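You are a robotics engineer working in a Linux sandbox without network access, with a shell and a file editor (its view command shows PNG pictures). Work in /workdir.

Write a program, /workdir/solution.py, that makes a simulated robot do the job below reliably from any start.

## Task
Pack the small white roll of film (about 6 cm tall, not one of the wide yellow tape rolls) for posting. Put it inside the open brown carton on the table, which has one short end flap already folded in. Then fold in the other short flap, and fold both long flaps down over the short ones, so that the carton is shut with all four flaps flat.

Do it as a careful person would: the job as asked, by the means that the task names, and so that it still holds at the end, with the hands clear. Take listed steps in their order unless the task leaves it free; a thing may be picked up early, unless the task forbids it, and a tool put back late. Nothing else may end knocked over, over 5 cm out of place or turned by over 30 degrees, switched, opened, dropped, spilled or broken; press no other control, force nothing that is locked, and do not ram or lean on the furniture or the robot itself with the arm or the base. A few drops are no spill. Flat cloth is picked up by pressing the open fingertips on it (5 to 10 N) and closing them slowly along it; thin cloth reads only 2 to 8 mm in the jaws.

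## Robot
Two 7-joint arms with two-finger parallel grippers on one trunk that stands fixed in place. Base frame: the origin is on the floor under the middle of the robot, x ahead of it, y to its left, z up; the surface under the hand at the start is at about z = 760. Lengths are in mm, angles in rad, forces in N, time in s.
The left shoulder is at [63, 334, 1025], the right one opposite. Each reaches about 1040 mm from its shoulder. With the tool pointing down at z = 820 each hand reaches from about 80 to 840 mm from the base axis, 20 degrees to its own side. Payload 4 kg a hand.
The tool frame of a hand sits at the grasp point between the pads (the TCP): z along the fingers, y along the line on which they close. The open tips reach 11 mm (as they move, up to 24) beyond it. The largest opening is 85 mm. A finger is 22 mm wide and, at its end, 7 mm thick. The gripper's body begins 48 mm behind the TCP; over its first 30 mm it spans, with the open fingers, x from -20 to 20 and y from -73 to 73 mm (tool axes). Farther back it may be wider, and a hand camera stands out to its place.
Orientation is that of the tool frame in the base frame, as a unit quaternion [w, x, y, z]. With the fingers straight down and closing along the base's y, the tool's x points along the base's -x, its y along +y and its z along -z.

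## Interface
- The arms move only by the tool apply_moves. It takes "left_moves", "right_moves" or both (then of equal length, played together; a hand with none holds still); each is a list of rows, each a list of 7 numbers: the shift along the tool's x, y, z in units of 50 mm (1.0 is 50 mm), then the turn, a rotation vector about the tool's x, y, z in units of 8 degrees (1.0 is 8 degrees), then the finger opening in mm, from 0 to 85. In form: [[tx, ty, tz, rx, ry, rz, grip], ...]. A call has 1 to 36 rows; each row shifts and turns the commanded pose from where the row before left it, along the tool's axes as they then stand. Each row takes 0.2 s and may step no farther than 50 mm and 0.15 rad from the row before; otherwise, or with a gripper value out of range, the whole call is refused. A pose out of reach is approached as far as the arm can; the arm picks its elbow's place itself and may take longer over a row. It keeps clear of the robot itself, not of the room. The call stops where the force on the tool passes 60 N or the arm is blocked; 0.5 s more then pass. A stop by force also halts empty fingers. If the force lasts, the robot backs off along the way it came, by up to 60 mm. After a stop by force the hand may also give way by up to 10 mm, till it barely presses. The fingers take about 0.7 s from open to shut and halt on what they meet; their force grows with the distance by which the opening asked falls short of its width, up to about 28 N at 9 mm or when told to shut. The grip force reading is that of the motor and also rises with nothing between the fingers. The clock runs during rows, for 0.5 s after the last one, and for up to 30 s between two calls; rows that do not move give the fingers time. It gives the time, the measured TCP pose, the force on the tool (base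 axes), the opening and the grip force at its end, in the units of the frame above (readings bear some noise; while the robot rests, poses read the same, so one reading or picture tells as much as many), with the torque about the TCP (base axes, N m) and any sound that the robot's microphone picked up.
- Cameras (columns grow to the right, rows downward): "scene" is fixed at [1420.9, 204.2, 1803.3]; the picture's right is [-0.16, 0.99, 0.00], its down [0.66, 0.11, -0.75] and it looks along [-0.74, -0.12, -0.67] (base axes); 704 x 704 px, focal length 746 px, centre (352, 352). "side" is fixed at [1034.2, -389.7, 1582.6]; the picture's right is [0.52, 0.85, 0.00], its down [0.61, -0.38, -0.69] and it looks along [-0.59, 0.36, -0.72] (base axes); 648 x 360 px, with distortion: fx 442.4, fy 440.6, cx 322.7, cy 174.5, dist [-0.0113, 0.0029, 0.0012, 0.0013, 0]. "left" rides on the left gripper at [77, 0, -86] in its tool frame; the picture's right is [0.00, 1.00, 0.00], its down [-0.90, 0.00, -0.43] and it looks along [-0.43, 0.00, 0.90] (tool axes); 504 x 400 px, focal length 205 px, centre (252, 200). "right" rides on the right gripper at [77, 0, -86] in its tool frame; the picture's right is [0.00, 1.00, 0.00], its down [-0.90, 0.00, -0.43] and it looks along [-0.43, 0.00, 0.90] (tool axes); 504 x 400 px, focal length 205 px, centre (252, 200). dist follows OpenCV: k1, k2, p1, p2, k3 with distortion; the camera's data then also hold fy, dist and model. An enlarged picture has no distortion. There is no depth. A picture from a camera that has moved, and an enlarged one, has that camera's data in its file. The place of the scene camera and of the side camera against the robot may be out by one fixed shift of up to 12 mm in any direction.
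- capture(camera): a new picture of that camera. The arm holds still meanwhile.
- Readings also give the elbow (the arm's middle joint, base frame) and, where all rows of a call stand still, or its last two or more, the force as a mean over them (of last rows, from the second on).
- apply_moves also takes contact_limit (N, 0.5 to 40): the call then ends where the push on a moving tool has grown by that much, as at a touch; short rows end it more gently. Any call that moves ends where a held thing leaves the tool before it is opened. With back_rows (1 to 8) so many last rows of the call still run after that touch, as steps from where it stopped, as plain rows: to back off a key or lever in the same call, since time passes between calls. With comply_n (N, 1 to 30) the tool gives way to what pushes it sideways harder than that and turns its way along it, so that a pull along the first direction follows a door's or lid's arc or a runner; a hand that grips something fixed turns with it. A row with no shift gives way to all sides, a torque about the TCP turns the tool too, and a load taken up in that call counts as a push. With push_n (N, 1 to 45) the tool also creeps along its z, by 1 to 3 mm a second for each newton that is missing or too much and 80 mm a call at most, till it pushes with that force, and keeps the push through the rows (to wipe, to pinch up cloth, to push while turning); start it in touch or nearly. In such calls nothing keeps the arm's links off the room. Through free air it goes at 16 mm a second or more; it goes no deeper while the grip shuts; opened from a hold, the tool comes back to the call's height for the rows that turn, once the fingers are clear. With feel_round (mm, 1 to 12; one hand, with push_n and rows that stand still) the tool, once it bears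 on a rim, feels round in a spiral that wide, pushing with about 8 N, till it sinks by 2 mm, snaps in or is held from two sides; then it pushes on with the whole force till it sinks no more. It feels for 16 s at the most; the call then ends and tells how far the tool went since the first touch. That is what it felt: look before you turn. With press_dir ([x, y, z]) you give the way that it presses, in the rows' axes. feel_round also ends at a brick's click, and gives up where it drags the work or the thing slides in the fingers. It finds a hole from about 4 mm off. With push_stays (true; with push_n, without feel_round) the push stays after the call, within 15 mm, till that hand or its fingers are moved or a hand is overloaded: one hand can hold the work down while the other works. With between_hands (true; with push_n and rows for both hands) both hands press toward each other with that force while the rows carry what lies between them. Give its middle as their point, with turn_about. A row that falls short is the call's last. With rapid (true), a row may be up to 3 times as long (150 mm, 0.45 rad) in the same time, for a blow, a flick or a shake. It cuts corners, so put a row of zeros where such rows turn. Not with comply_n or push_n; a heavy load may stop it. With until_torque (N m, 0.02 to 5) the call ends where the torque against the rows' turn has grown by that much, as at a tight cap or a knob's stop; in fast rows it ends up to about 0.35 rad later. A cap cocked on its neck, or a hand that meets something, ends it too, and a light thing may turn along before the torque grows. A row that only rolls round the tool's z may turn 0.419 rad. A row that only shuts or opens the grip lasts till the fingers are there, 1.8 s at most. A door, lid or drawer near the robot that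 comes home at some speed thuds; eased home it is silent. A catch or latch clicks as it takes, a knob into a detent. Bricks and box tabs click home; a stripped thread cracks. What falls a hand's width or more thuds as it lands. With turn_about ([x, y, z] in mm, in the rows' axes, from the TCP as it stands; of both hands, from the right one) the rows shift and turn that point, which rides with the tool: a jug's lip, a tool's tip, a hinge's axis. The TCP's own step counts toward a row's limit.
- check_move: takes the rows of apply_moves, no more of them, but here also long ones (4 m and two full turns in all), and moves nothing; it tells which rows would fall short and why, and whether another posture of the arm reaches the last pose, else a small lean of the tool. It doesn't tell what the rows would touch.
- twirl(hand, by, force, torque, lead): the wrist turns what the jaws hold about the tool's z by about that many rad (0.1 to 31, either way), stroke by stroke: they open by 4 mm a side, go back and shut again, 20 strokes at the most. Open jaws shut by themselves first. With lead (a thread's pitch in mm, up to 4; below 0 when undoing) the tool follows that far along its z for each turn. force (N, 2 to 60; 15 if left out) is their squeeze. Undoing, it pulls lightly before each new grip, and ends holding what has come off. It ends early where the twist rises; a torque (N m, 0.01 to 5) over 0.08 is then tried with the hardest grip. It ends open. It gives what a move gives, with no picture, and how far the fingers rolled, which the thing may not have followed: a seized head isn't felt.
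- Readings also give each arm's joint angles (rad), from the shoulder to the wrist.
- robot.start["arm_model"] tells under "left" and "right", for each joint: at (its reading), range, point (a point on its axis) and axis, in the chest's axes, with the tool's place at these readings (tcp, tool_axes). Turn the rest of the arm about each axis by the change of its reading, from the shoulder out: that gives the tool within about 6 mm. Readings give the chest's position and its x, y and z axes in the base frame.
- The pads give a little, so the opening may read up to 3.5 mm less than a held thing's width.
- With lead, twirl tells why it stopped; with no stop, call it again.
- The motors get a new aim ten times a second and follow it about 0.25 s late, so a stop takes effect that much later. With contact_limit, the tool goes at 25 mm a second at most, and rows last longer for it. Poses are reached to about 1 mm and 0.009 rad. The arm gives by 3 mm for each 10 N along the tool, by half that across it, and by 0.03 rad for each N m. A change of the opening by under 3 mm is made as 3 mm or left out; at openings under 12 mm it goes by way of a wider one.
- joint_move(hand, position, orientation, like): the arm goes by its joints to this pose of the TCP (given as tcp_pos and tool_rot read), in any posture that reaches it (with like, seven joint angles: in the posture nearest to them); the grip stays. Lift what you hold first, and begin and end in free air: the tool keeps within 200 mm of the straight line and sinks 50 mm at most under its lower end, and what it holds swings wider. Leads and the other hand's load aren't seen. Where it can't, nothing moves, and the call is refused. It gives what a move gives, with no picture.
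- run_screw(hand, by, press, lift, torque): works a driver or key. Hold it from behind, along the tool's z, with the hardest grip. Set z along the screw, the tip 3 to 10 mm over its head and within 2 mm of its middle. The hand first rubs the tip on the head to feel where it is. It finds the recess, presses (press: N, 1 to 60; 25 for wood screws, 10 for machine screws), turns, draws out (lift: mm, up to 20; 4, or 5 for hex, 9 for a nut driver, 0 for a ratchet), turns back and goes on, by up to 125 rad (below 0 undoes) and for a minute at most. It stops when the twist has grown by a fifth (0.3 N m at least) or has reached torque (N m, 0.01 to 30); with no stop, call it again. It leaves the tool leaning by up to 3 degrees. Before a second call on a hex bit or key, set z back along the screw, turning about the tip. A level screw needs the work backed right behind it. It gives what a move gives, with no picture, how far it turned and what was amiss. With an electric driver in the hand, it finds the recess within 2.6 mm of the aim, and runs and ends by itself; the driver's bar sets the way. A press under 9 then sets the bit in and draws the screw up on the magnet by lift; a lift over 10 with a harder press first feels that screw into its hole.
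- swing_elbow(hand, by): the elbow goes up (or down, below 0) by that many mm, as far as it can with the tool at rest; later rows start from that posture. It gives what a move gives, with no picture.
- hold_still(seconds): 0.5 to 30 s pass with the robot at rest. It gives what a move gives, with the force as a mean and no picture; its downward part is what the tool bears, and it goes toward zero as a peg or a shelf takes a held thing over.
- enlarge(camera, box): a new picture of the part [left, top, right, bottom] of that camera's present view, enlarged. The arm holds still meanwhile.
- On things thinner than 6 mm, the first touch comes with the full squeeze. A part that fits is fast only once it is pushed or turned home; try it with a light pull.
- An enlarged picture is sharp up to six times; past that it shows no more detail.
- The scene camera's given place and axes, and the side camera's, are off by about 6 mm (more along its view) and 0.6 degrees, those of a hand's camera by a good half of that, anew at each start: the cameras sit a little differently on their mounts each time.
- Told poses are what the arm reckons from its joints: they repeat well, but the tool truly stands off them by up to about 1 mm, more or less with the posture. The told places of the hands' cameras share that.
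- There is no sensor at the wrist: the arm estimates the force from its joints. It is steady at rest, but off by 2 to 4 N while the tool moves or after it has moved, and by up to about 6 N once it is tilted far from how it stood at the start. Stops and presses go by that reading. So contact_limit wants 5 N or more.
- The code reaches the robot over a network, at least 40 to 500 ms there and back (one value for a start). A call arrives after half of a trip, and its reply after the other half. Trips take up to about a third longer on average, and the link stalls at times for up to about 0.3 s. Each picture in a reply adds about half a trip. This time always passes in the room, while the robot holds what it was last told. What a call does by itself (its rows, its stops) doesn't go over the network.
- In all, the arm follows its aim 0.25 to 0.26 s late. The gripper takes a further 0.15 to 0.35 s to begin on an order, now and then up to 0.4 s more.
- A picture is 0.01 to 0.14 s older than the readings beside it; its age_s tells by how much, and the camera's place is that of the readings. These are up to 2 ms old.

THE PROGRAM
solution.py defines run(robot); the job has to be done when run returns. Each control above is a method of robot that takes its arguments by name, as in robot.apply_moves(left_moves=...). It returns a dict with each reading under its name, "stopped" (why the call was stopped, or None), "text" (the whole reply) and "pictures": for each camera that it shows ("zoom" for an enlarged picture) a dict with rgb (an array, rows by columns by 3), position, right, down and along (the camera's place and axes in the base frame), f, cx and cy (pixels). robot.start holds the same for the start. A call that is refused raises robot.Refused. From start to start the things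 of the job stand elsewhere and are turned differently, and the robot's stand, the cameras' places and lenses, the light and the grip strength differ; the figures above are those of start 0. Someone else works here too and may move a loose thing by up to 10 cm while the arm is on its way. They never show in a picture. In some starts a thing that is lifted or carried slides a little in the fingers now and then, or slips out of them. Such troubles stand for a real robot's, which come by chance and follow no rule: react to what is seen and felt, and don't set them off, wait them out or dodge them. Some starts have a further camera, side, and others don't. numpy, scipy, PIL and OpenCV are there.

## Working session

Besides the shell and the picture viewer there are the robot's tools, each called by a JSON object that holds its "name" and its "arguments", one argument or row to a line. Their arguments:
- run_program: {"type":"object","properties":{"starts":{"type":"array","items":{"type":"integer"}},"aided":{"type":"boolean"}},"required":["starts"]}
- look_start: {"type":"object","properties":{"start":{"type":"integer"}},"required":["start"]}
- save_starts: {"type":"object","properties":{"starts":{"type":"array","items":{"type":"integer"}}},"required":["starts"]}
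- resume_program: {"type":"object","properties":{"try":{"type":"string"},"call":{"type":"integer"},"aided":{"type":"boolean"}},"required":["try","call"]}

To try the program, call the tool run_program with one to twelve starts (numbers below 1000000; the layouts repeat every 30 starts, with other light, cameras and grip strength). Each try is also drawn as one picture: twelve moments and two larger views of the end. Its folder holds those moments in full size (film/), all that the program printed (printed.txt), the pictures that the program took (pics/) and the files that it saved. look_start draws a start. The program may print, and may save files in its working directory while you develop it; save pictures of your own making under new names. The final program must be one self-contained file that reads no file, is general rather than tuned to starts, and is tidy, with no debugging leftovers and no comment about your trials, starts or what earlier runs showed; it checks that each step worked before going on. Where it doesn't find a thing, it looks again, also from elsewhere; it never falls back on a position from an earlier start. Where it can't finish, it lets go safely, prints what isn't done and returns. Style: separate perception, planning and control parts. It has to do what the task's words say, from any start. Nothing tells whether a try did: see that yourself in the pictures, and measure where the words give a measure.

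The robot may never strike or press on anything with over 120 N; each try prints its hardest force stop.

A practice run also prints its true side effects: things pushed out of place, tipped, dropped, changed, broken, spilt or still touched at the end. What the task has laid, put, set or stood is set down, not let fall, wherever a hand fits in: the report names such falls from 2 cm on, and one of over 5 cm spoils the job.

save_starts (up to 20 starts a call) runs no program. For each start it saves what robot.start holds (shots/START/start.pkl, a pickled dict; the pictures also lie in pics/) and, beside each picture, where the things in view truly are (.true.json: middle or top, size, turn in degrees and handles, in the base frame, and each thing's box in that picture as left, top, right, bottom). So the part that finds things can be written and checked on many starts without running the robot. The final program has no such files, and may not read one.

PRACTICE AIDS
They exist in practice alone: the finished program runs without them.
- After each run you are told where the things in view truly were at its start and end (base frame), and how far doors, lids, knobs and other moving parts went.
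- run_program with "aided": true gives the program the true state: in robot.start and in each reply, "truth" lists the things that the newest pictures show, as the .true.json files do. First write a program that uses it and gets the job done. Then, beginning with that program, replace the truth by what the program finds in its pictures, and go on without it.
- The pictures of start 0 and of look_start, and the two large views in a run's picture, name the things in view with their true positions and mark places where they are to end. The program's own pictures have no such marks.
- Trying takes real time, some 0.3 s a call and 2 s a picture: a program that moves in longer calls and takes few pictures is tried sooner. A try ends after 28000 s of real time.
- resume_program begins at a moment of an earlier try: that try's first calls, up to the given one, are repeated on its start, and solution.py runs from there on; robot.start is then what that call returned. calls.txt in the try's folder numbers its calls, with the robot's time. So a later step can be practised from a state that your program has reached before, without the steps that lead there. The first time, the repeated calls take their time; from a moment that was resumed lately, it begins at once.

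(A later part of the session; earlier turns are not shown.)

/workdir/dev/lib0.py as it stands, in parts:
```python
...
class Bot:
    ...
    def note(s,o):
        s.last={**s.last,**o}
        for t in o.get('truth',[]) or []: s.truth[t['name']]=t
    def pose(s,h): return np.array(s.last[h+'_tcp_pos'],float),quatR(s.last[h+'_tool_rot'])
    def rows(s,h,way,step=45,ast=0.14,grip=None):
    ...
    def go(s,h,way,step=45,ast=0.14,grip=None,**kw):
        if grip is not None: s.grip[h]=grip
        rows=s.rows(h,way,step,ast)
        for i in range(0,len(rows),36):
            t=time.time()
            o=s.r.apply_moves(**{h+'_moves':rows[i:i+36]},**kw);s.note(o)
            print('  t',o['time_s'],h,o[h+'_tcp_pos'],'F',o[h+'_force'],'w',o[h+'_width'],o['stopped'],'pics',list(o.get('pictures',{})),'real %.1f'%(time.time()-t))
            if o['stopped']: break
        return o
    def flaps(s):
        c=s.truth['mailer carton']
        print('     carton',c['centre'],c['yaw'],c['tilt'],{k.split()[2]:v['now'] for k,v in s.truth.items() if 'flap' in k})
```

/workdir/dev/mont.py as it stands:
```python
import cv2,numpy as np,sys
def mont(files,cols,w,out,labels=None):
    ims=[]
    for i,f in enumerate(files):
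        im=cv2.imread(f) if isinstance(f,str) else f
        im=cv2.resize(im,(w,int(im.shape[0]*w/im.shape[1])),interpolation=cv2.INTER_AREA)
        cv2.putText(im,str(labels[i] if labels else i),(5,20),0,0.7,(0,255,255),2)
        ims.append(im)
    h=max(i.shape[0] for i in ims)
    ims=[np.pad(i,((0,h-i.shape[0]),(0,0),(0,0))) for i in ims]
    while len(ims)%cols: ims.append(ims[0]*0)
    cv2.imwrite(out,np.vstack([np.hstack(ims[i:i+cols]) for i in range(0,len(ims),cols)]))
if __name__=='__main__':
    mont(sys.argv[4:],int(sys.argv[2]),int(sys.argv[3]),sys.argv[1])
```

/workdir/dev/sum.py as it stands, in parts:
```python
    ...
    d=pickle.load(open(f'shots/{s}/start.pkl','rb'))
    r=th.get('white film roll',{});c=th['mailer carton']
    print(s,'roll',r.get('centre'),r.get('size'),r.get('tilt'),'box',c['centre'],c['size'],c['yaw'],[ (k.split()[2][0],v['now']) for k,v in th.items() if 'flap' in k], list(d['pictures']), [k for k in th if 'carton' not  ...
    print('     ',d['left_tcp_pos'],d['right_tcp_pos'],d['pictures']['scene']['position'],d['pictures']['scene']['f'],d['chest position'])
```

```bash
cd /workdir; cat > dev/p1_base.py <<'E'
"""Pack the roll of film into the carton and fold the carton shut.

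The hand that reaches the roll takes it; if that hand is not the one that works on the carton,
the roll is passed on by way of a bare spot on the table. The flaps are pushed over with the
shut fingertips, along the arc about their creases.

Lengths are in mm, angles in rad, all in the robot's base frame unless said otherwise.
"""
from dataclasses import dataclass, field, replace

import cv2
import numpy as np
from scipy import ndimage, optimize
from scipy.spatial.transform import Rotation

UP = np.array([0.0, 0.0, 1.0])
TABLE_Z = 760.0
HANDS = ("left", "right")


class Unfinished(Exception):
    """A step could not be done."""


# ======================================================================================
# Models: the carton, the roll, the hand and the arm
# ======================================================================================

def level(angle):
    """The level unit vector with this bearing."""
    return np.array([np.cos(angle), np.sin(angle), 0.0])


def bearing(vector):
    return float(np.arctan2(vector[1], vector[0]))


def at_height(point, z):
    return np.array([point[0], point[1], z], float)


def apart(a, b):
    """The level distance between two points."""
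    return float(np.hypot(a[0] - b[0], a[1] - b[1]))


def turn(axis, angle):
    return Rotation.from_rotvec(np.asarray(axis, float) * angle).as_matrix()


FLAT = -np.pi / 2
OPEN_END, SHUT_END, SIDE_A, SIDE_B = "open end", "shut end", "side A", "side B"


@dataclass(frozen=True)
class Flap:
    """A flap; its angle is 0 when it stands upright and FLAT when it is folded in."""
    hinge: np.ndarray
    outward: np.ndarray
    width: float
    angle: float
    LENGTH = 121.0

    def span(self, angle):
        """The direction from the crease to the free edge."""
        return self.outward * np.sin(angle) + UP * np.cos(angle)

    def face(self, angle):
        """The normal of the outer face."""
        return self.outward * np.cos(angle) - UP * np.sin(angle)

    def corners(self):
        half = np.cross(UP, self.outward) * self.width / 2
        edge = self.hinge + self.span(self.angle) * self.LENGTH
        return np.array([self.hinge - half, self.hinge + half, edge + half, edge - half])


@dataclass(frozen=True)
class Carton:
    """The carton; its yaw points to the end whose flap is folded in from the start."""
    x: float
    y: float
    yaw: float
    angles: dict = field(default_factory=lambda: {OPEN_END: 0.1, SIDE_A: 0.1, SIDE_B: 0.1, SHUT_END: FLAT})
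    LENGTH, WIDTH, HEIGHT, BOARD = 308.0, 248.0, 72.0, 4.0

    def point(self, along=0.0, across=0.0, z=TABLE_Z):
        return np.array([self.x, self.y, z]) + level(self.yaw) * along + level(self.yaw + np.pi / 2) * across

    def local(self, point):
        """How far a point lies from the middle, along and across."""
        offset = np.asarray(point)[..., :2] - [self.x, self.y]
        return offset @ level(self.yaw)[:2], offset @ level(self.yaw + np.pi / 2)[:2]

    def distance(self, point):
        """The level distance of points from the carton's footprint."""
        along, across = self.local(point)
        return np.hypot(np.maximum(abs(along) - self.LENGTH / 2, 0), np.maximum(abs(across) - self.WIDTH / 2, 0))

    def flap(self, name):
        quarter = (SHUT_END, SIDE_A, OPEN_END, SIDE_B).index(name)
        outward = level(self.yaw + quarter * np.pi / 2)
        if name in (OPEN_END, SHUT_END):
            depth, width, z = self.LENGTH, self.WIDTH - 2 * self.BOARD, self.HEIGHT
        else:
            depth, width, z = self.WIDTH, self.LENGTH, self.HEIGHT + self.BOARD + 1
        hinge = self.point(z=TABLE_Z + z) + outward * (depth - self.BOARD) / 2
        return Flap(hinge, outward, width, self.angles[name])

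    def folded(self, name, angle=FLAT):
        return replace(self, angles={**self.angles, name: angle})

    def panels(self, without=None):
        """The corners of the floor, the walls and the flaps."""
        foot = np.array([self.point(a * self.LENGTH / 2, b * self.WIDTH / 2)
                         for a, b in ((1, 1), (-1, 1), (-1, -1), (1, -1))])
        rim = foot + UP * (self.HEIGHT + self.BOARD)
        walls = [np.array([foot[i - 1], foot[i], rim[i], rim[i - 1]]) for i in range(4)]
        return [foot] + walls + [self.flap(name).corners() for name in self.angles if name != without]

    def surface(self, without=None):
        """Points that cover the walls and the flaps."""
        points = []
        for a, b, _, d in self.panels(without)[1:]:
            s, t = (np.linspace(0, 1, int(np.linalg.norm(side) / 14) + 2) for side in (b - a, d - a))
            points.append((a + s[:, None, None] * (b - a) + t[None, :, None] * (d - a)).reshape(-1, 3))
        return np.vstack(points)


@dataclass(frozen=True)
class Roll:
    """The roll of film: its middle, and its axis (UP while it stands)."""
    centre: np.ndarray
    axis: np.ndarray
    RADIUS, BORE, HEIGHT = 28.7, 12.0, 62.0

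    @property
    def stands(self):
        return self.axis[2] > 0.7

    @property
    def foot(self):
        """The height of what it rests on."""
        return self.centre[2] - (self.HEIGHT / 2 if self.stands else self.RADIUS)


@dataclass(frozen=True)
class Pose:
    """A pose of the tool; the columns of `axes` are its x, y and z."""
    place: np.ndarray
    axes: np.ndarray

    def shifted(self, shift):
        return Pose(self.place + shift, self.axes)

    def at_height(self, z):
        return Pose(at_height(self.place, z), self.axes)


def pointing_down(heading, lean=0.0, towards=0.0):
    """Tool axes with the camera's side towards `heading` and the fingers leaning `towards`."""
    x = level(heading)
    return turn(level(towards - np.pi / 2), lean) @ np.column_stack([x, np.cross(-UP, x), -UP])


OPEN_WIDTH = 85.0
SHUT_TIP = np.array([11.0, 7.0, 24.0])      # half the size of the shut fingertips, and their reach


def hand_boxes(opening):
    """Boxes about the fingertips, their links, the body, the camera and the wrist (tool frame)."""
    tips, links = opening / 2 + 9, opening / 2 + 31
    reach = SHUT_TIP[2] - 13 * (opening / OPEN_WIDTH) ** 2
    return np.array([[[-11, -tips, reach - 38], [11, tips, reach]],
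                     [[-20, -links, -48], [20, links, reach - 38]],
                     [[-20, -max(links, 62), -78], [20, max(links, 62), -48]],
                     [[-40, -68, -145], [40, 68, -78]],
                     [[30, -25, -125], [104, 25, -62]],
                     [[-48, -48, -340], [85, 48, -145]]], float)


def clearance(pose, opening, points):
    """How near the hand comes to any of the points."""
    local = (points - pose.place) @ pose.axes
    boxes = hand_boxes(opening)
    outside = np.maximum(np.maximum(boxes[:, None, 0] - local, local - boxes[:, None, 1]), 0)
    return float(np.sqrt((outside ** 2).sum(axis=2).min()))


class ArmModel:
    """An arm with its elbow kept up, for which the joint angles follow in closed form."""

    def __init__(self, model, chest):
        frame, origin, points, axes = np.eye(3), np.zeros(3), [], []
        for axis, point, angle in zip(np.array(model["axis"]), np.array(model["point"]), model["at"]):
            points.append(frame @ point + origin)
            axes.append(frame @ axis)
            undo = turn(axis / np.linalg.norm(axis), -angle)
            frame, origin = frame @ undo, origin + frame @ (point - undo @ point)
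        self.signs = np.sign([axis[1] + axis[2] for axis in axes])
        self.shoulder = np.array(chest) + at_height(points[0], points[1][2])
        self.upper, self.fore = points[3][2] - points[1][2], points[5][2] - points[3][2]
        self.hand = (frame @ model["tcp"] + origin)[2] - points[5][2]
        self.zero_axes = frame @ np.array(model["tool_axes"]).T
        self.limits = np.array(model["range"])

    def towards(self, point):
        return bearing(point - self.shoulder)

    def joints(self, pose):
        """The joint angles for a pose; the arm is stretched towards one that is out of reach."""
        reach = pose.place - self.hand * pose.axes[:, 2] - self.shoulder
        a, b = self.upper, self.fore
        c = np.clip(np.linalg.norm(reach), a - b + 1e-3, a + b - 1e-3)
        elbow = np.pi - np.arccos((a * a + b * b - c * c) / (2 * a * b))
        pitch = np.arctan2(np.hypot(*reach[:2]), reach[2]) - np.arccos((a * a + c * c - b * b) / (2 * a * c))
        forearm = turn(UP, bearing(reach)) @ turn([0, 1, 0], pitch + elbow)
        m = forearm.T @ pose.axes @ self.zero_axes.T
        wrist = [np.arctan2(m[1, 2], m[0, 2]), np.arccos(np.clip(m[2, 2], -1, 1)), np.arctan2(m[2, 1], -m[2, 0])]
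        return self.signs * np.array([bearing(reach), pitch, 0.0, elbow, *wrist])

    def slack(self, pose):
        """How far the joints stay from their limits and from a straight elbow or wrist; below 0 is too near."""
        q = self.joints(pose)
        room = np.minimum(q - self.limits[:, 0], self.limits[:, 1] - q) - [0.3, 0.2, 0, 0.08, 1.4, 0.06, 0.3]
        return float(min(room.min(), q[3] - 0.42, q[5] - 0.3))

    def reaches(self, poses):
        return all(self.slack(pose) > 0 for pose in poses)

E
cat > dev/exp2.py <<'E'
def Rquat(R):
    q=Rotation.from_matrix(R).as_quat(); return [float(q[3]),float(q[0]),float(q[1]),float(q[2])]
def run(robot):
    b=Bot(robot)
    c=b.truth['mailer carton'];K=Carton(*c['centre'][:2],np.radians(c['yaw']))
    M={h:ArmModel(robot.start['arm_model'][h],robot.start['chest position']) for h in HANDS}
    def jm(h,P):
        q=M[h].joints(P);t=time.time()
        o=robot.joint_move(hand=h,position=P.place.tolist(),orientation=Rquat(P.axes),like=q.tolist());b.note(o)
        print('jm',o['time_s'],h,P.place.round(),o[h+'_tcp_pos'],q.round(2),o[h+'_joint angles'],o['stopped'],round(M[h].slack(P),2),'real %.1f'%(time.time()-t))
        return o
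    def pic(cam,box=None):
        t=time.time();o=robot.capture(camera=cam) if box is None else robot.enlarge(camera=cam,box=box);b.note(o)
        print('pic',cam,{k:{a:(x.shape if a=='rgb' else x) for a,x in v.items()} for k,v in o['pictures'].items()},[k for k in o if k not in('pictures','truth')],'real %.1f'%(time.time()-t))
    r=np.array(b.truth['white film roll']['centre'])
    az=M['left'].towards(r)
    o=jm('left',Pose(at_height(r,960),pointing_down(az,0.3,az)));print(o['text']);pic('left')
    b.go('left',[(at_height(r,880),None)]);pic('left');pic('left',[150,100,350,300])
    pic('scene',[470,330,670,530])
    b.go('left',[(at_height(r,1050),None)])
    az=M['right'].towards(K.point())
    jm('right',Pose(K.point(z=1130),pointing_down(az,0.2,az)));pic('right')
    for name in (OPEN_END,SIDE_A,SIDE_B):
        f=K.flap(name);az=M['right'].towards(f.hinge)
        R=pointing_down(az,0.15,az)
        def tip(a,r=100):
            a=np.radians(a);n=f.face(a)
            return f.hinge+f.span(a)*r+n*(2+abs(n@R[:,:2])@SHUT_TIP[:2])-R[:,2]*24
        jm('right',Pose(at_height(tip(25),1080),R))
        b.go('right',[(tip(25),R)],grip=0);b.flaps()
        o=b.go('right',[(tip(a),R) for a in range(15,-86,-10)],step=20);b.flaps();print(o['right_joint angles'])
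        b.go('right',[(tip(-96),R)],step=3,contact_limit=6);b.flaps()
        b.go('right',[(at_height(tip(-90),1080),R)]);b.flaps()
        b.note(robot.hold_still(seconds=5));b.flaps();pic('right')
    b.note(robot.hold_still(seconds=30));b.flaps();pic('scene')
E
cat dev/p1_base.py dev/lib0.py dev/exp2.py > solution.py
```

```text
(no output)
```

{"name": "run_program", "arguments": {
  "starts": [0],
  "aided": true
}}

```text
start 0: the program ran to its end; ended at 95 s after 32 calls; force stops 0; side effects: none; picture: runs/004_start0/film.png
truly, at the start (base frame, mm): white film roll middle [678.0, 415.0, 792.0], turned -90.0 degrees; mailer carton middle [407.0, -222.0, 796.0], turned 118.0 degrees; mailer carton left flap middle [483.0, -362.0, 893.0], turned to 7.0 degrees (shut -90.0, open 60.0); mailer carton front flap middle [520.0, -161.0, 897.0], turned to 6.0 degrees (shut -90.0, open 60.0); mailer carton back flap middle [296.0, -282.0, 898.0], turned to 4.0 degrees (shut -90.0, open 60.0); mailer carton right flap middle [364.0, -142.0, 832.0], turned to -90.0 degrees (shut -90.0, open 60.0); shipping label middle [505.0, 115.0, 761.0], its own corners [[464.0, 52.0, 761.0], [540.0, 48.0, 761.0], [546.0, 178.0, 761.0], [470.0, 182.0, 761.0]], 100% lying open; dispatch pad middle [370.0, 130.0, 764.0], turned -94.0 degrees
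truly, at the end (base frame, mm): white film roll middle [678.0, 415.0, 792.0], turned -90.0 degrees; mailer carton middle [407.0, -222.0, 796.0], turned 119.0 degrees; mailer carton left flap middle [450.0, -302.0, 832.0], turned to -90.0 degrees (shut -90.0, open 60.0); mailer carton front flap middle [461.0, -193.0, 837.0], turned to -90.0 degrees (shut -90.0, open 60.0); mailer carton back flap middle [353.0, -251.0, 837.0], turned to -90.0 degrees (shut -90.0, open 60.0); mailer carton right flap middle [364.0, -142.0, 832.0], turned to -90.0 degrees (shut -90.0, open 60.0); small white box middle [627.0, 443.0, 774.0], turned -94.0 degrees; pack of kraft tags middle [692.0, 468.0, 769.0], turned -92.0 degrees; black divider board middle [472.0, 397.0, 835.0], turned -111.0 degrees; orange crayon marker middle [559.0, 356.0, 774.0], turned 177.0 degrees; used grey mailer middle [796.0, 388.0, 761.0], its own corners [[980.0, 295.0, 760.0], [972.0, 472.0, 760.0], [602.0, 484.0, 760.0], [602.0, 300.0, 760.0]], 100% lying open; white ballpoint pen middle [532.0, 473.0, 766.0], turned -91.0 degrees; gel corner pad middle [829.0, 365.0, 765.0], its own corners [[746.0, 366.0, 763.0], [750.0, 336.0, 767.0], [912.0, 358.0, 766.0], [909.0, 387.0, 762.0]], 100% lying open; black grip box middle [497.0, 367.0, 797.0], turned -93.0 degrees; gel corner pad middle [838.0, 378.0, 765.0], its own corners [[756.0, 383.0, 762.0], [758.0, 354.0, 767.0], [921.0, 371.0, 767.0], [918.0, 400.0, 762.0]], 100% lying open; gel corner pad middle [830.0, 353.0, 764.0], its own corners [[747.0, 359.0, 762.0], [749.0, 330.0, 764.0], [914.0, 340.0, 764.0], [912.0, 369.0, 763.0]], 100% lying open
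truly, parts that move: mailer carton left flap turns from -90 (shut) to 60 (open) degrees: 7 at the start, -90 to 7 on the way, -90 at the end; mailer carton front flap turns from -90 (shut) to 60 (open) degrees: 6 at the start, -90 to 6 on the way, -90 at the end; mailer carton back flap turns from -90 (shut) to 60 (open) degrees: 4 at the start, -90 to 4 on the way, -90 at the end; mailer carton right flap turns from -90 (shut) to 60 (open) degrees: -90 at the start, -90 to -90 on the way, -90 at the end
0, -222.0, 796.0] 119.0 0 {'left': -90.0, 'front': 6.0, 'back': -90.0, 'right': -90.0}
     carton [407.0, -222.0, 796.0] 119.0 0 {'left': -90.0, 'front': 6.0, 'back': -90.0, 'right': -90.0}
pic right {'right': {'position': array([ 446.9, -220.1, 1175.7]), 'right': array([ 2.038e-01, -9.790e-01,  2.000e-04]), 'down': array([-0.9358, -0.1947,  0.2939]), 'along': array([-0.2877, -0.0602, -0.9558]), 'f': 204.9, 'cx': 252.0, 'cy': 200.0, 'age_s': 0.017, 'rgb': (400, 504, 3)}} ['stopped', 'text', 'taken'] real 0.5
jm 51.8 right [ 558. -141. 1080.] [558.6, -140.4, 1080.1] [ 0.36  0.42 -0.    1.22  0.    1.35 -0.02] [0.356, 0.422, -0.005, 1.218, 0.002, 1.346, -0.014] None 0.63 real 1.1
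  t 53.0 right [557.6, -142.3, 946.9] F [1.3, 0.4, 0.0] w 0.0 None pics [] real 0.6
     carton [407.0, -222.0, 796.0] 119.0 0 {'left': -90.0, 'front': 6.0, 'back': -90.0, 'right': -90.0}
  t 55.7 right [423.7, -213.3, 873.5] F [1.1, -0.7, 0.4] w 0.0 None pics [] real 1.4
     carton [407.0, -222.0, 796.0] 119.0 0 {'left': -90.0, 'front': -85.2, 'back': -90.0, 'right': -90.0}
[0.286, 0.332, -0.023, 2.124, 0.009, 0.538, 0.035]
  t 57.4 right [424.2, -212.6, 864.1] F [0.2, 0.2, 1.5] w 0.0 stopped in row 5 (right hand): the force on the tool changed by as much as was asked; the commanded pose now lies on the row's line, as far along as the tool got pics [] real 1.1
     carton [407.0, -222.0, 796.0] 119.0 0 {'left': -90.0, 'front': -90.0, 'back': -90.0, 'right': -90.0}
  t 58.9 right [422.0, -215.0, 1079.3] F [0.9, -0.5, -1.6] w 0.0 None pics [] real 0.9
     carton [407.0, -222.0, 796.0] 119.0 0 {'left': -90.0, 'front': -90.0, 'back': -90.0, 'right': -90.0}
     carton [407.0, -222.0, 796.0] 119.0 0 {'left': -90.0, 'front': -90.0, 'back': -90.0, 'right': -90.0}
pic right {'right': {'position': array([ 481. , -193.9, 1175.2]), 'right': array([ 0.342 , -0.9397, -0.0053]), 'down': array([-0.8993, -0.3288,  0.2886]), 'along': array([-0.2729, -0.094 , -0.9574]), 'f': 204.9, 'cx': 252.0, 'cy': 200.0, 'age_s': 0.031, 'rgb': (400, 504, 3)}} ['stopped', 'text', 'taken'] real 0.6
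     carton [407.0, -222.0, 796.0] 119.0 0 {'left': -90.0, 'front': -90.0, 'back': -90.0, 'right': -90.0}
pic scene {'scene': {'position': array([1420.9,  204.2, 1803.3]), 'right': array([-0.1596,  0.9872,  0.    ]), 'down': array([ 0.6565,  0.1062, -0.7468]), 'along': array([-0.7372, -0.1192, -0.665 ]), 'f': 746.2, 'cx': 352.0, 'cy': 352.0, 'age_s': 0.027, 'rgb': (704, 704, 3)}} ['stopped', 'text', 'taken'] real 0.9
```

```bash
cd /workdir; grep -v "^pic\|carton \[" runs/004_start0/printed.txt | cut -c1-260; grep "^pic" runs/004_start0/printed.txt | sed -n 3,4p; ls runs/004_start0/pics; cd dev; python3 mont.py a.png 4 500 $(ls ../runs/004_start0/pics/*.png | grep -v 000_)
```

```text
jm 7.9 left [678. 415. 960.] [678.1, 415.1, 959.8] [-0.14  0.61  0.    1.34  0.    0.9   0.  ] [-0.133, 0.607, 0.009, 1.337, -0.007, 0.901, 0.009] None 0.6 real 3.0
time_s: 7.9
left_tcp_pos: [678.1, 415.1, 959.8]
left_tool_rot: [-0.011, 0.987, 0.066, 0.148]
left_force: [0.2, 1.6, -1.2]
left_ft_torque: [-0.38, -0.04, -0.34]
left_width: 85.3
left_finger_force: 0.1
left_joint angles: [-0.133, 0.607, 0.009, 1.337, -0.007, 0.901, 0.009]
left_elbow: [297.0, 366.8, 1370.0]
right_tcp_pos: [404.2, -446.1, 1163.1]
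right_tool_rot: [0.0, 0.0, 1.0, 0.0]
right_force: [0.8, 0.4, 0.1]
right_ft_torque: [0.0, 0.09, 0.0]
right_width: 85.3
right_finger_force: 0.2
right_joint angles: [0.607, 0.182, 1.173, 1.384, -0.169, 1.684, -2.601]
right_elbow: [133.0, -291.0, 1438.0]
chest position: [-0.0, 0.0, 1024.7]
chest axes: [[1.0, 0.0, 0.0], [0.0, 1.0, 0.0], [0.0, 0.0, 1.0]]
  t 9.1 left [677.8, 415.2, 880.6] F [1.3, 1.0, 1.0] w 85.3 None pics [] real 0.4
  t 10.7 left [677.8, 415.1, 1050.3] F [1.0, 0.9, 0.8] w 85.3 None pics [] real 0.5
jm 19.0 right [ 407. -222. 1130.] [407.1, -221.7, 1130.1] [ 0.3  -0.03 -0.    1.64  0.    1.33 -0.  ] [0.328, -0.028, 0.031, 1.637, -0.002, 1.333, 0.005] None 0.65 real 2.9
jm 21.1 right [ 500. -403. 1080.] [499.9, -403.1, 1080.2] [-0.18  0.21 -0.    1.52 -0.02  1.26  0.12] [-0.159, 0.215, 0.026, 1.513, -0.024, 1.265, 0.129] None 0.72 real 0.8
  t 23.0 right [499.2, -402.2, 941.3] F [0.7, -1.2, 0.6] w 0.0 None pics [] real 0.8
  t 25.7 right [428.5, -268.0, 869.8] F [0.7, 0.4, 1.3] w 0.0 None pics [] real 1.5
[0.171, 0.326, -0.024, 2.15, 0.087, 0.52, -0.328]
  t 27.6 right [428.7, -267.8, 859.2] F [-0.8, -1.3, 1.1] w 0.0 stopped in row 6 (right hand): the force on the tool changed by as much as was asked; the commanded pose now lies on the row's line, as far along as the tool got pics [] real 1.2
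  t 29.3 right [427.5, -268.1, 1079.9] F [0.9, -0.3, -1.1] w 0.0 None pics [] real 0.9
jm 36.8 right [ 247. -306. 1080.] [247.0, -305.2, 1080.1] [ 0.1  -0.42 -0.    2.06 -0.02  1.35  0.11] [0.103, -0.417, 0.002, 2.063, -0.014, 1.347, 0.108] None 0.39 real 0.9
  t 38.0 right [247.2, -305.9, 945.0] F [0.9, -0.6, 0.1] w 0.0 None pics [] real 0.5
  t 40.8 right [383.1, -232.8, 872.5] F [1.2, -1.0, 0.3] w 0.0 None pics [] real 1.3
[0.208, 0.257, -0.112, 2.257, 0.096, 0.478, -0.18]
  t 42.4 right [383.6, -233.1, 863.8] F [0.7, -1.2, 1.6] w 0.0 stopped in row 6 (right hand): the force on the tool changed by as much as was asked; the commanded pose now lies on the row's line, as far along as the tool got pics [] real 0.9
  t 44.0 right [384.7, -232.7, 1079.9] F [1.6, -1.0, -0.5] w 0.0 None pics [] real 0.8
jm 51.8 right [ 558. -141. 1080.] [558.6, -140.4, 1080.1] [ 0.36  0.42 -0.    1.22  0.    1.35 -0.02] [0.356, 0.422, -0.005, 1.218, 0.002, 1.346, -0.014] None 0.63 real 1.1
  t 53.0 right [557.6, -142.3, 946.9] F [1.3, 0.4, 0.0] w 0.0 None pics [] real 0.6
  t 55.7 right [423.7, -213.3, 873.5] F [1.1, -0.7, 0.4] w 0.0 None pics [] real 1.4
[0.286, 0.332, -0.023, 2.124, 0.009, 0.538, 0.035]
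  t 57.4 right [424.2, -212.6, 864.1] F [0.2, 0.2, 1.5] w 0.0 stopped in row 5 (right hand): the force on the tool changed by as much as was asked; the commanded pose now lies on the row's line, as far along as the tool got pics [] real 1.1
  t 58.9 right [422.0, -215.0, 1079.3] F [0.9, -0.5, -1.6] w 0.0 None pics [] real 0.9
pic left {'zoom': {'position': array([725.4, 421.9, 985.7]), 'right': array([ 0.1339, -0.991 , -0.002 ]), 'down': array([-0.9803, -0.1327,  0.1463]), 'along': array([-0.1452, -0.0176, -0.9892]), 'f': 409.8, 'cx': 256.0, 'cy': 200.0, 'age_s': 0.013, 'rgb': (400, 504, 3)}} ['stopped', 'text', '2.00 times; it has an f, cx and cy of its own'] real 0.3
pic scene {'zoom': {'position': array([1420.9,  204.2, 1803.3]), 'right': array([-0.1596,  0.9872,  0.    ]), 'down': array([ 0.6565,  0.1062, -0.7468]), 'along': array([-0.7372, -0.1192, -0.665 ]), 'f': 2626.7, 'cx': -415.4, 'cy': 77.4, 'age_s': 0.027, 'rgb': (704, 704, 3)}} ['stopped', 'text', '3.52 times; it has an f, cx and cy of its own'] real 0.5
000_left.json
000_left.png
000_right.json
000_right.png
000_scene.json
000_scene.png
000_side.json
000_side.png
003_left.json
003_left.png
005_left.json
005_left.png
006_zoom.json
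006_zoom.png
007_zoom.json
007_zoom.png
011_right.json
011_right.png
020_right.json
020_right.png
029_right.json
029_right.png
038_right.json
038_right.png
041_scene.json
041_scene.png
```

View /workdir/dev/a.png

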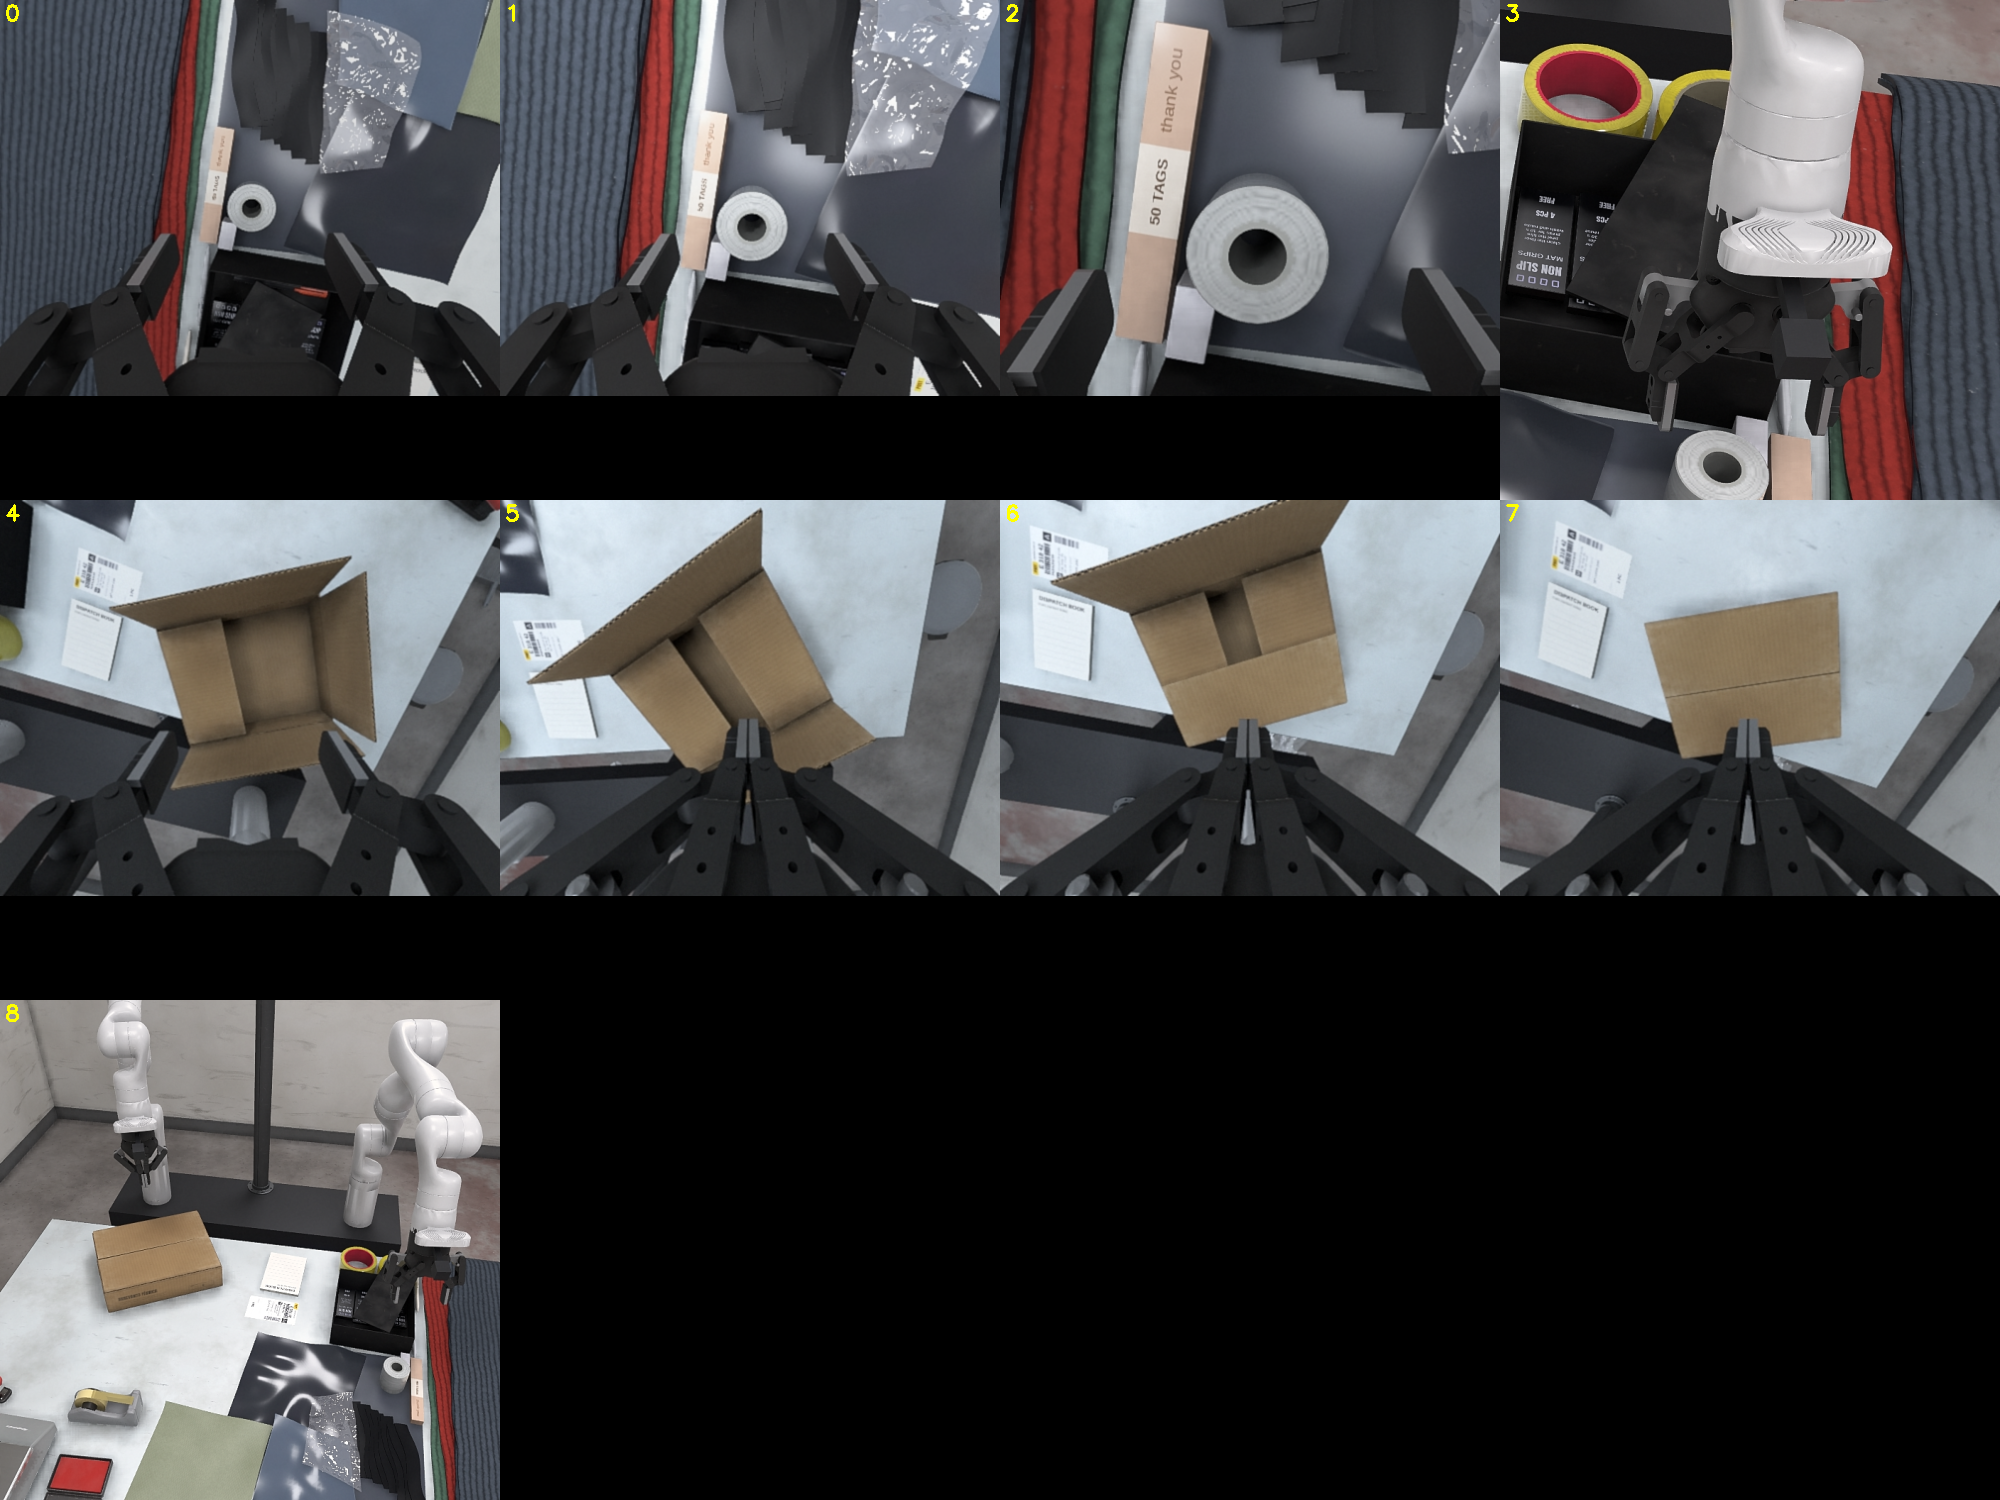

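```bash
cd /workdir; cat > dev/p3_plan.py <<'E'
# ======================================================================================
# Planning: grasps, places to set the roll down, and the strokes that fold the flaps
# ======================================================================================

TRAVEL_Z = 1080.0           # the hands travel this high, well over the standing flaps
GRIP_DEPTH = 16.0           # the TCP lies this far under the roll's top
RELEASE_WIDTH = 76.0
LEANS = np.radians([0, 8, 16, 24, 32, 40, 48, 56])


def grasp_pose(roll, axes):
    rise = Roll.HEIGHT / 2 - GRIP_DEPTH if roll.stands else 3.0
    return Pose(roll.centre + UP * rise, axes)


def heights(pose, top, count=4):
    return [pose.at_height(z) for z in np.linspace(pose.place[2], top, count)]


def grasps(arm, roll, carton):
    """The grasps from above that an arm can make on the roll, the steepest first."""
    outward = arm.towards(roll.centre)
    if roll.stands:
        headings = outward + np.radians([0, 25, -25, 50, -50, 90, -90, 130, -130])
    else:
        headings = sorted(bearing(roll.axis) + np.arange(4) * np.pi / 2, key=lambda h: -np.cos(h - outward))
    obstacles = carton.surface()
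    obstacles = obstacles[obstacles[:, 2] > roll.foot + 3]
    for lean in LEANS:
        for heading in headings:
            grasp = grasp_pose(roll, pointing_down(heading, lean, heading))
            way = heights(grasp, grasp.place[2] + 180)
            if arm.reaches(way) and min(clearance(pose, OPEN_WIDTH, obstacles) for pose in way) > 6:
                yield grasp


def moved_grasp(grasp, roll, foot, by):
    """Where the hand is once the roll rests on the point `foot`, turned about the upright `by`."""
    spin = turn(UP, by)
    return Pose(foot + spin @ (grasp.place - at_height(roll.centre, roll.foot)), spin @ grasp.axes)


def plan_into_carton(arm, grasp, roll, carton, least_room):
    """The roomiest pose in which the hand sets the roll on the carton's floor, or None."""
    obstacles = carton.surface()
    radius = Roll.RADIUS if roll.stands else np.hypot(Roll.RADIUS, Roll.HEIGHT / 2)
    walls = np.array([Carton.LENGTH, Carton.WIDTH]) / 2 - Carton.BOARD
    best, best_score = None, -np.inf
    for along in (-30, -55, -80):
        for across in (0, 25, -25, 50, -50):
            foot = carton.point(along, across, TABLE_Z + Carton.BOARD)
            roll_room = min(walls[0] + along, walls[0] - Flap.LENGTH - along, walls[1] - abs(across)) - radius
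            for offset in np.radians([0, 20, -20, 45, -45, 75, -75]):
                pose = moved_grasp(grasp, roll, foot, arm.towards(foot) + offset - bearing(grasp.axes[:, 0]))
                way = heights(pose, TRAVEL_Z, 6)
                if min(roll_room, 40) - 3 * abs(offset) <= best_score or not arm.reaches(way):
                    continue
                room = min(roll_room, 40, *(clearance(p, RELEASE_WIDTH, obstacles) for p in way[:4]))
                if room >= least_room and room - 3 * abs(offset) > best_score:
                    best, best_score = pose, room - 3 * abs(offset)
    return best


def plan_packing(arm, roll, carton, least_room=22.0):
    """A grasp with which an arm can take the roll and set it into the carton, or None."""
    tried = []
    for grasp in grasps(arm, roll, carton):
        steepness = round(-grasp.axes[2, 2], 3)
        if steepness not in tried:
            tried.append(steepness)
            if plan_into_carton(arm, grasp, roll, carton, least_room) is not None:
                return grasp
    return None


def plan_onto_table(arm, grasp, roll, spot, carton):
    """The pose in which the hand sets the roll on a spot of the table, or None."""
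    obstacles = carton.surface()
    for offset in np.radians([0, 25, -25, 50, -50]):
        pose = moved_grasp(grasp, roll, spot, arm.towards(spot) + offset - bearing(grasp.axes[:, 0]))
        way = heights(pose, TRAVEL_Z)
        if arm.reaches(way) and min(clearance(p, OPEN_WIDTH, obstacles) for p in way) > 30:
            return pose
    return None


def plan_relay(giver, taker, roll, spots, carton):
    """A grasp, and the first of the spots from which the other arm can pack the roll, or None."""
    options = list(grasps(giver, roll, carton))
    for spot in spots:
        grasp = next((g for g in options if plan_onto_table(giver, g, roll, spot, carton) is not None), None)
        there = Roll(spot + UP * (roll.centre[2] - roll.foot), roll.axis)
        if grasp is not None and plan_packing(taker, there, carton) is not None:
            return grasp, spot
    return None


def fingertip_on(flap, angle, axes, radius):
    """The pose in which the shut fingertips touch the flap's outer face when it stands at `angle`."""
    face = flap.face(angle)
    offset = Carton.BOARD / 2 + abs(face @ axes[:, :2]) @ SHUT_TIP[:2]
    return Pose(flap.hinge + flap.span(angle) * radius + face * offset - axes[:, 2] * SHUT_TIP[2], axes)


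def plan_fold(arm, carton, name):
    """The poses along which the fingertips push a flap from behind it to just short of flat, or None."""
    flap = carton.flap(name)
    others, everything = carton.surface(without=name), carton.surface()
    outward = arm.towards(flap.hinge)
    best, best_score = None, -np.inf
    for lean in LEANS:
        for offset in np.radians([0, 25, -25, 50, -50, 75, -75]):
            axes = pointing_down(outward + offset, lean, outward)
            for lead in np.radians([20, 28, 36]):
                cost = 25 * lean + 4 * abs(offset) + 10 * lead
                if 25 - cost <= best_score:
                    continue
                angles = np.linspace(flap.angle + lead, FLAT + 0.09, 13)
                stroke = [fingertip_on(flap, angle, axes, Flap.LENGTH - 26) for angle in angles]
                way_in, way_out = heights(stroke[0], TRAVEL_Z), heights(stroke[-1], TRAVEL_Z)
                if not arm.reaches(way_in + stroke[::2] + way_out):
                    continue
                room = min(25, *(clearance(pose, 0, everything) for pose in way_in),
                           *(clearance(pose, 0, others) for pose in stroke[:-1:2] + way_out[1:]))
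                if room > 6 and room - cost > best_score:
                    best, best_score = stroke, room - cost
    return best


def look_pose(arm, target, distance):
    """A pose from which the hand's camera looks at a point from above, as steeply as the arm can."""
    outward = arm.towards(target)
    for lean in np.radians([16, 24, 32, 40, 48, 8, 0, 56, 64]):
        for back in (0.0, 0.25, 0.5, 0.8):
            sight = UP * distance - level(outward) * distance * back
            axes = pointing_down(outward, lean, outward)
            pose = Pose(target + sight - axes @ [77.0, 0.0, -86.0], axes)
            if back <= lean and arm.slack(pose) > 0:
                return pose
    return None


def rest_pose(arm):
    """A pose on the arm's own side, out of the other arm's and the cameras' way."""
    outward = np.sign(arm.shoulder[1]) * 0.9
    return Pose(at_height(arm.shoulder + level(outward) * 360, 1180), pointing_down(outward, 0.2, outward))

E
cat > dev/tplan.py <<'E'
import pickle,json,glob,time
src=''.join(open(f'/workdir/dev/{n}.py').read() for n in('p1_base','p3_plan'))
exec(src)
for s in range(30):
    th={}
    for f in glob.glob(f'/workdir/shots/{s}/pics/*.true.json'):
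        for t in json.load(open(f))['things']: th[t['name']]=t
    d=pickle.load(open(f'/workdir/shots/{s}/start.pkl','rb'))
    M={h:ArmModel(d['arm_model'][h],d['chest position']) for h in HANDS}
    c=th['mailer carton'];K=Carton(*c['centre'][:2],np.radians(c['yaw']));r=Roll(np.array(th['white film roll']['centre']),UP)
    L=lambda p: None if p is None else round(np.degrees(np.arccos(-p.axes[2,2])))
    t=time.time()
    g=next(grasps(M['left'],r,K),None);dr=plan_packing(M['left'],r,K)
    r2=Roll(np.array([600,0,791.]),UP);gr=plan_packing(M['right'],r2,K)
    t1=time.time()-t;t=time.time();fo=[]
    K2=K
    for n in(OPEN_END,SIDE_A,SIDE_B):
        st=plan_fold(M['right'],K2,n);K2=K2.folded(n);fo.append(st and L(st[0]))
    lp=look_pose(M['right'],K.point(z=830),400)
    print(s,'left grasp',L(g),'direct',L(dr),'right',L(gr),'folds',fo,'look',L(lp),lp and lp.place.round(),'%.1f %.1f'%(t1,time.time()-t), M['left'].slack(rest_pose(M['left'])))
E
python3 dev/tplan.py
```

```text
0 left grasp 0 direct 16 right 0 folds [0, 0, 0] look 16 [ 359. -237. 1126.] 0.6 0.2 0.48983422160012263
1 left grasp 16 direct None right 0 folds [0, 0, 8] look 16 [ 596. -238. 1126.] 0.8 0.5 0.48930745540979964
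2 left grasp 16 direct 32 right 8 folds [8, 0, 0] look 16 [ 467. -258. 1126.] 0.9 0.4 0.4896860968615631
3 left grasp 16 direct None right 8 folds [16, 0, 8] look 16 [ 525. -378. 1126.] 0.9 0.7 0.4900241598778597
4 left grasp 16 direct None right 8 folds [0, 0, 0] look 16 [ 433. -306. 1126.] 1.8 0.3 0.49008447579106923
5 left grasp 24 direct None right 0 folds [0, 0, 16] look 16 [ 536. -320. 1126.] 0.6 0.7 0.4895666616500774
6 left grasp 24 direct None right 8 folds [None, 0, 0] look 16 [ 525. -352. 1126.] 0.7 0.6 0.4898419528502203
7 left grasp 32 direct None right 0 folds [8, None, 16] look 16 [ 667. -513. 1126.] 0.2 0.6 0.49043307071280867
8 left grasp 24 direct None right 0 folds [0, 0, 0] look 16 [ 547. -476. 1126.] 0.2 0.4 0.49021799994153487
9 left grasp 16 direct None right 8 folds [16, 0, 0] look 16 [ 486. -290. 1126.] 1.1 0.5 0.49093503692313806
10 left grasp 24 direct None right 0 folds [0, 0, 0] look 16 [ 453. -354. 1126.] 0.7 0.2 0.49021072721824793
11 left grasp 24 direct None right 0 folds [0, 0, 8] look 16 [ 461. -482. 1126.] 0.3 0.2 0.4901673592756762
12 left grasp 24 direct None right 0 folds [0, 16, 0] look 16 [ 534. -471. 1126.] 0.3 0.4 0.49015521653550326
13 left grasp 0 direct None right 0 folds [0, 0, 0] look 16 [ 462. -318. 1126.] 0.5 0.3 0.4898079083509124
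14 left grasp 24 direct None right 0 folds [0, 0, 16] look 16 [ 512. -488. 1126.] 0.2 0.4 0.48987431457130054
15 left grasp 16 direct None right 0 folds [0, 0, 16] look 16 [ 495. -527. 1126.] 0.3 0.5 0.4901709796158507
16 left grasp 0 direct None right 0 folds [0, 8, 0] look 16 [ 488. -338. 1126.] 0.7 0.3 0.49007368324240425
17 left grasp 0 direct None right 0 folds [0, 8, 0] look 16 [ 485. -353. 1126.] 0.7 0.2 0.49069771923865396
18 left grasp 16 direct None right 0 folds [0, 0, 8] look 16 [ 500. -372. 1126.] 0.3 0.2 0.49060659796317424
19 left grasp 24 direct None right 0 folds [0, 0, 0] look 16 [ 494. -272. 1126.] 0.6 0.3 0.4907433570561977
20 left grasp 16 direct None right 8 folds [0, 0, 0] look 16 [ 440. -360. 1126.] 0.6 0.2 0.4908620195124112
21 left grasp 24 direct None right 0 folds [0, 0, 0] look 16 [ 518. -449. 1126.] 0.2 0.3 0.4901150464185356
22 left grasp 16 direct None right 0 folds [0, 0, 0] look 16 [ 448. -329. 1126.] 0.7 0.2 0.48974100713077867
23 left grasp 24 direct None right 0 folds [0, 24, 8] look 16 [ 668. -438. 1126.] 0.1 0.4 0.4902364973201852
24 left grasp 32 direct None right 0 folds [0, 8, 16] look 16 [ 628. -453. 1126.] 0.1 0.4 0.49005837034866123
25 left grasp 16 direct None right 0 folds [0, None, 0] look 16 [ 600. -283. 1126.] 0.5 0.3 0.48994457774599504
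26 left grasp 24 direct None right 8 folds [None, 0, 0] look 16 [ 525. -349. 1126.] 0.6 0.5 0.4897448655659285
27 left grasp 24 direct None right 8 folds [24, 0, 8] look 16 [ 538. -449. 1126.] 0.4 0.4 0.4901278343905134
28 left grasp 16 direct None right 8 folds [16, 24, 0] look 16 [ 585. -363. 1126.] 0.5 0.5 0.48994141990015666
29 left grasp 8 direct None right 8 folds [16, 0, 0] look 16 [ 466. -266. 1126.] 1.4 0.8 0.4902168426362699
```

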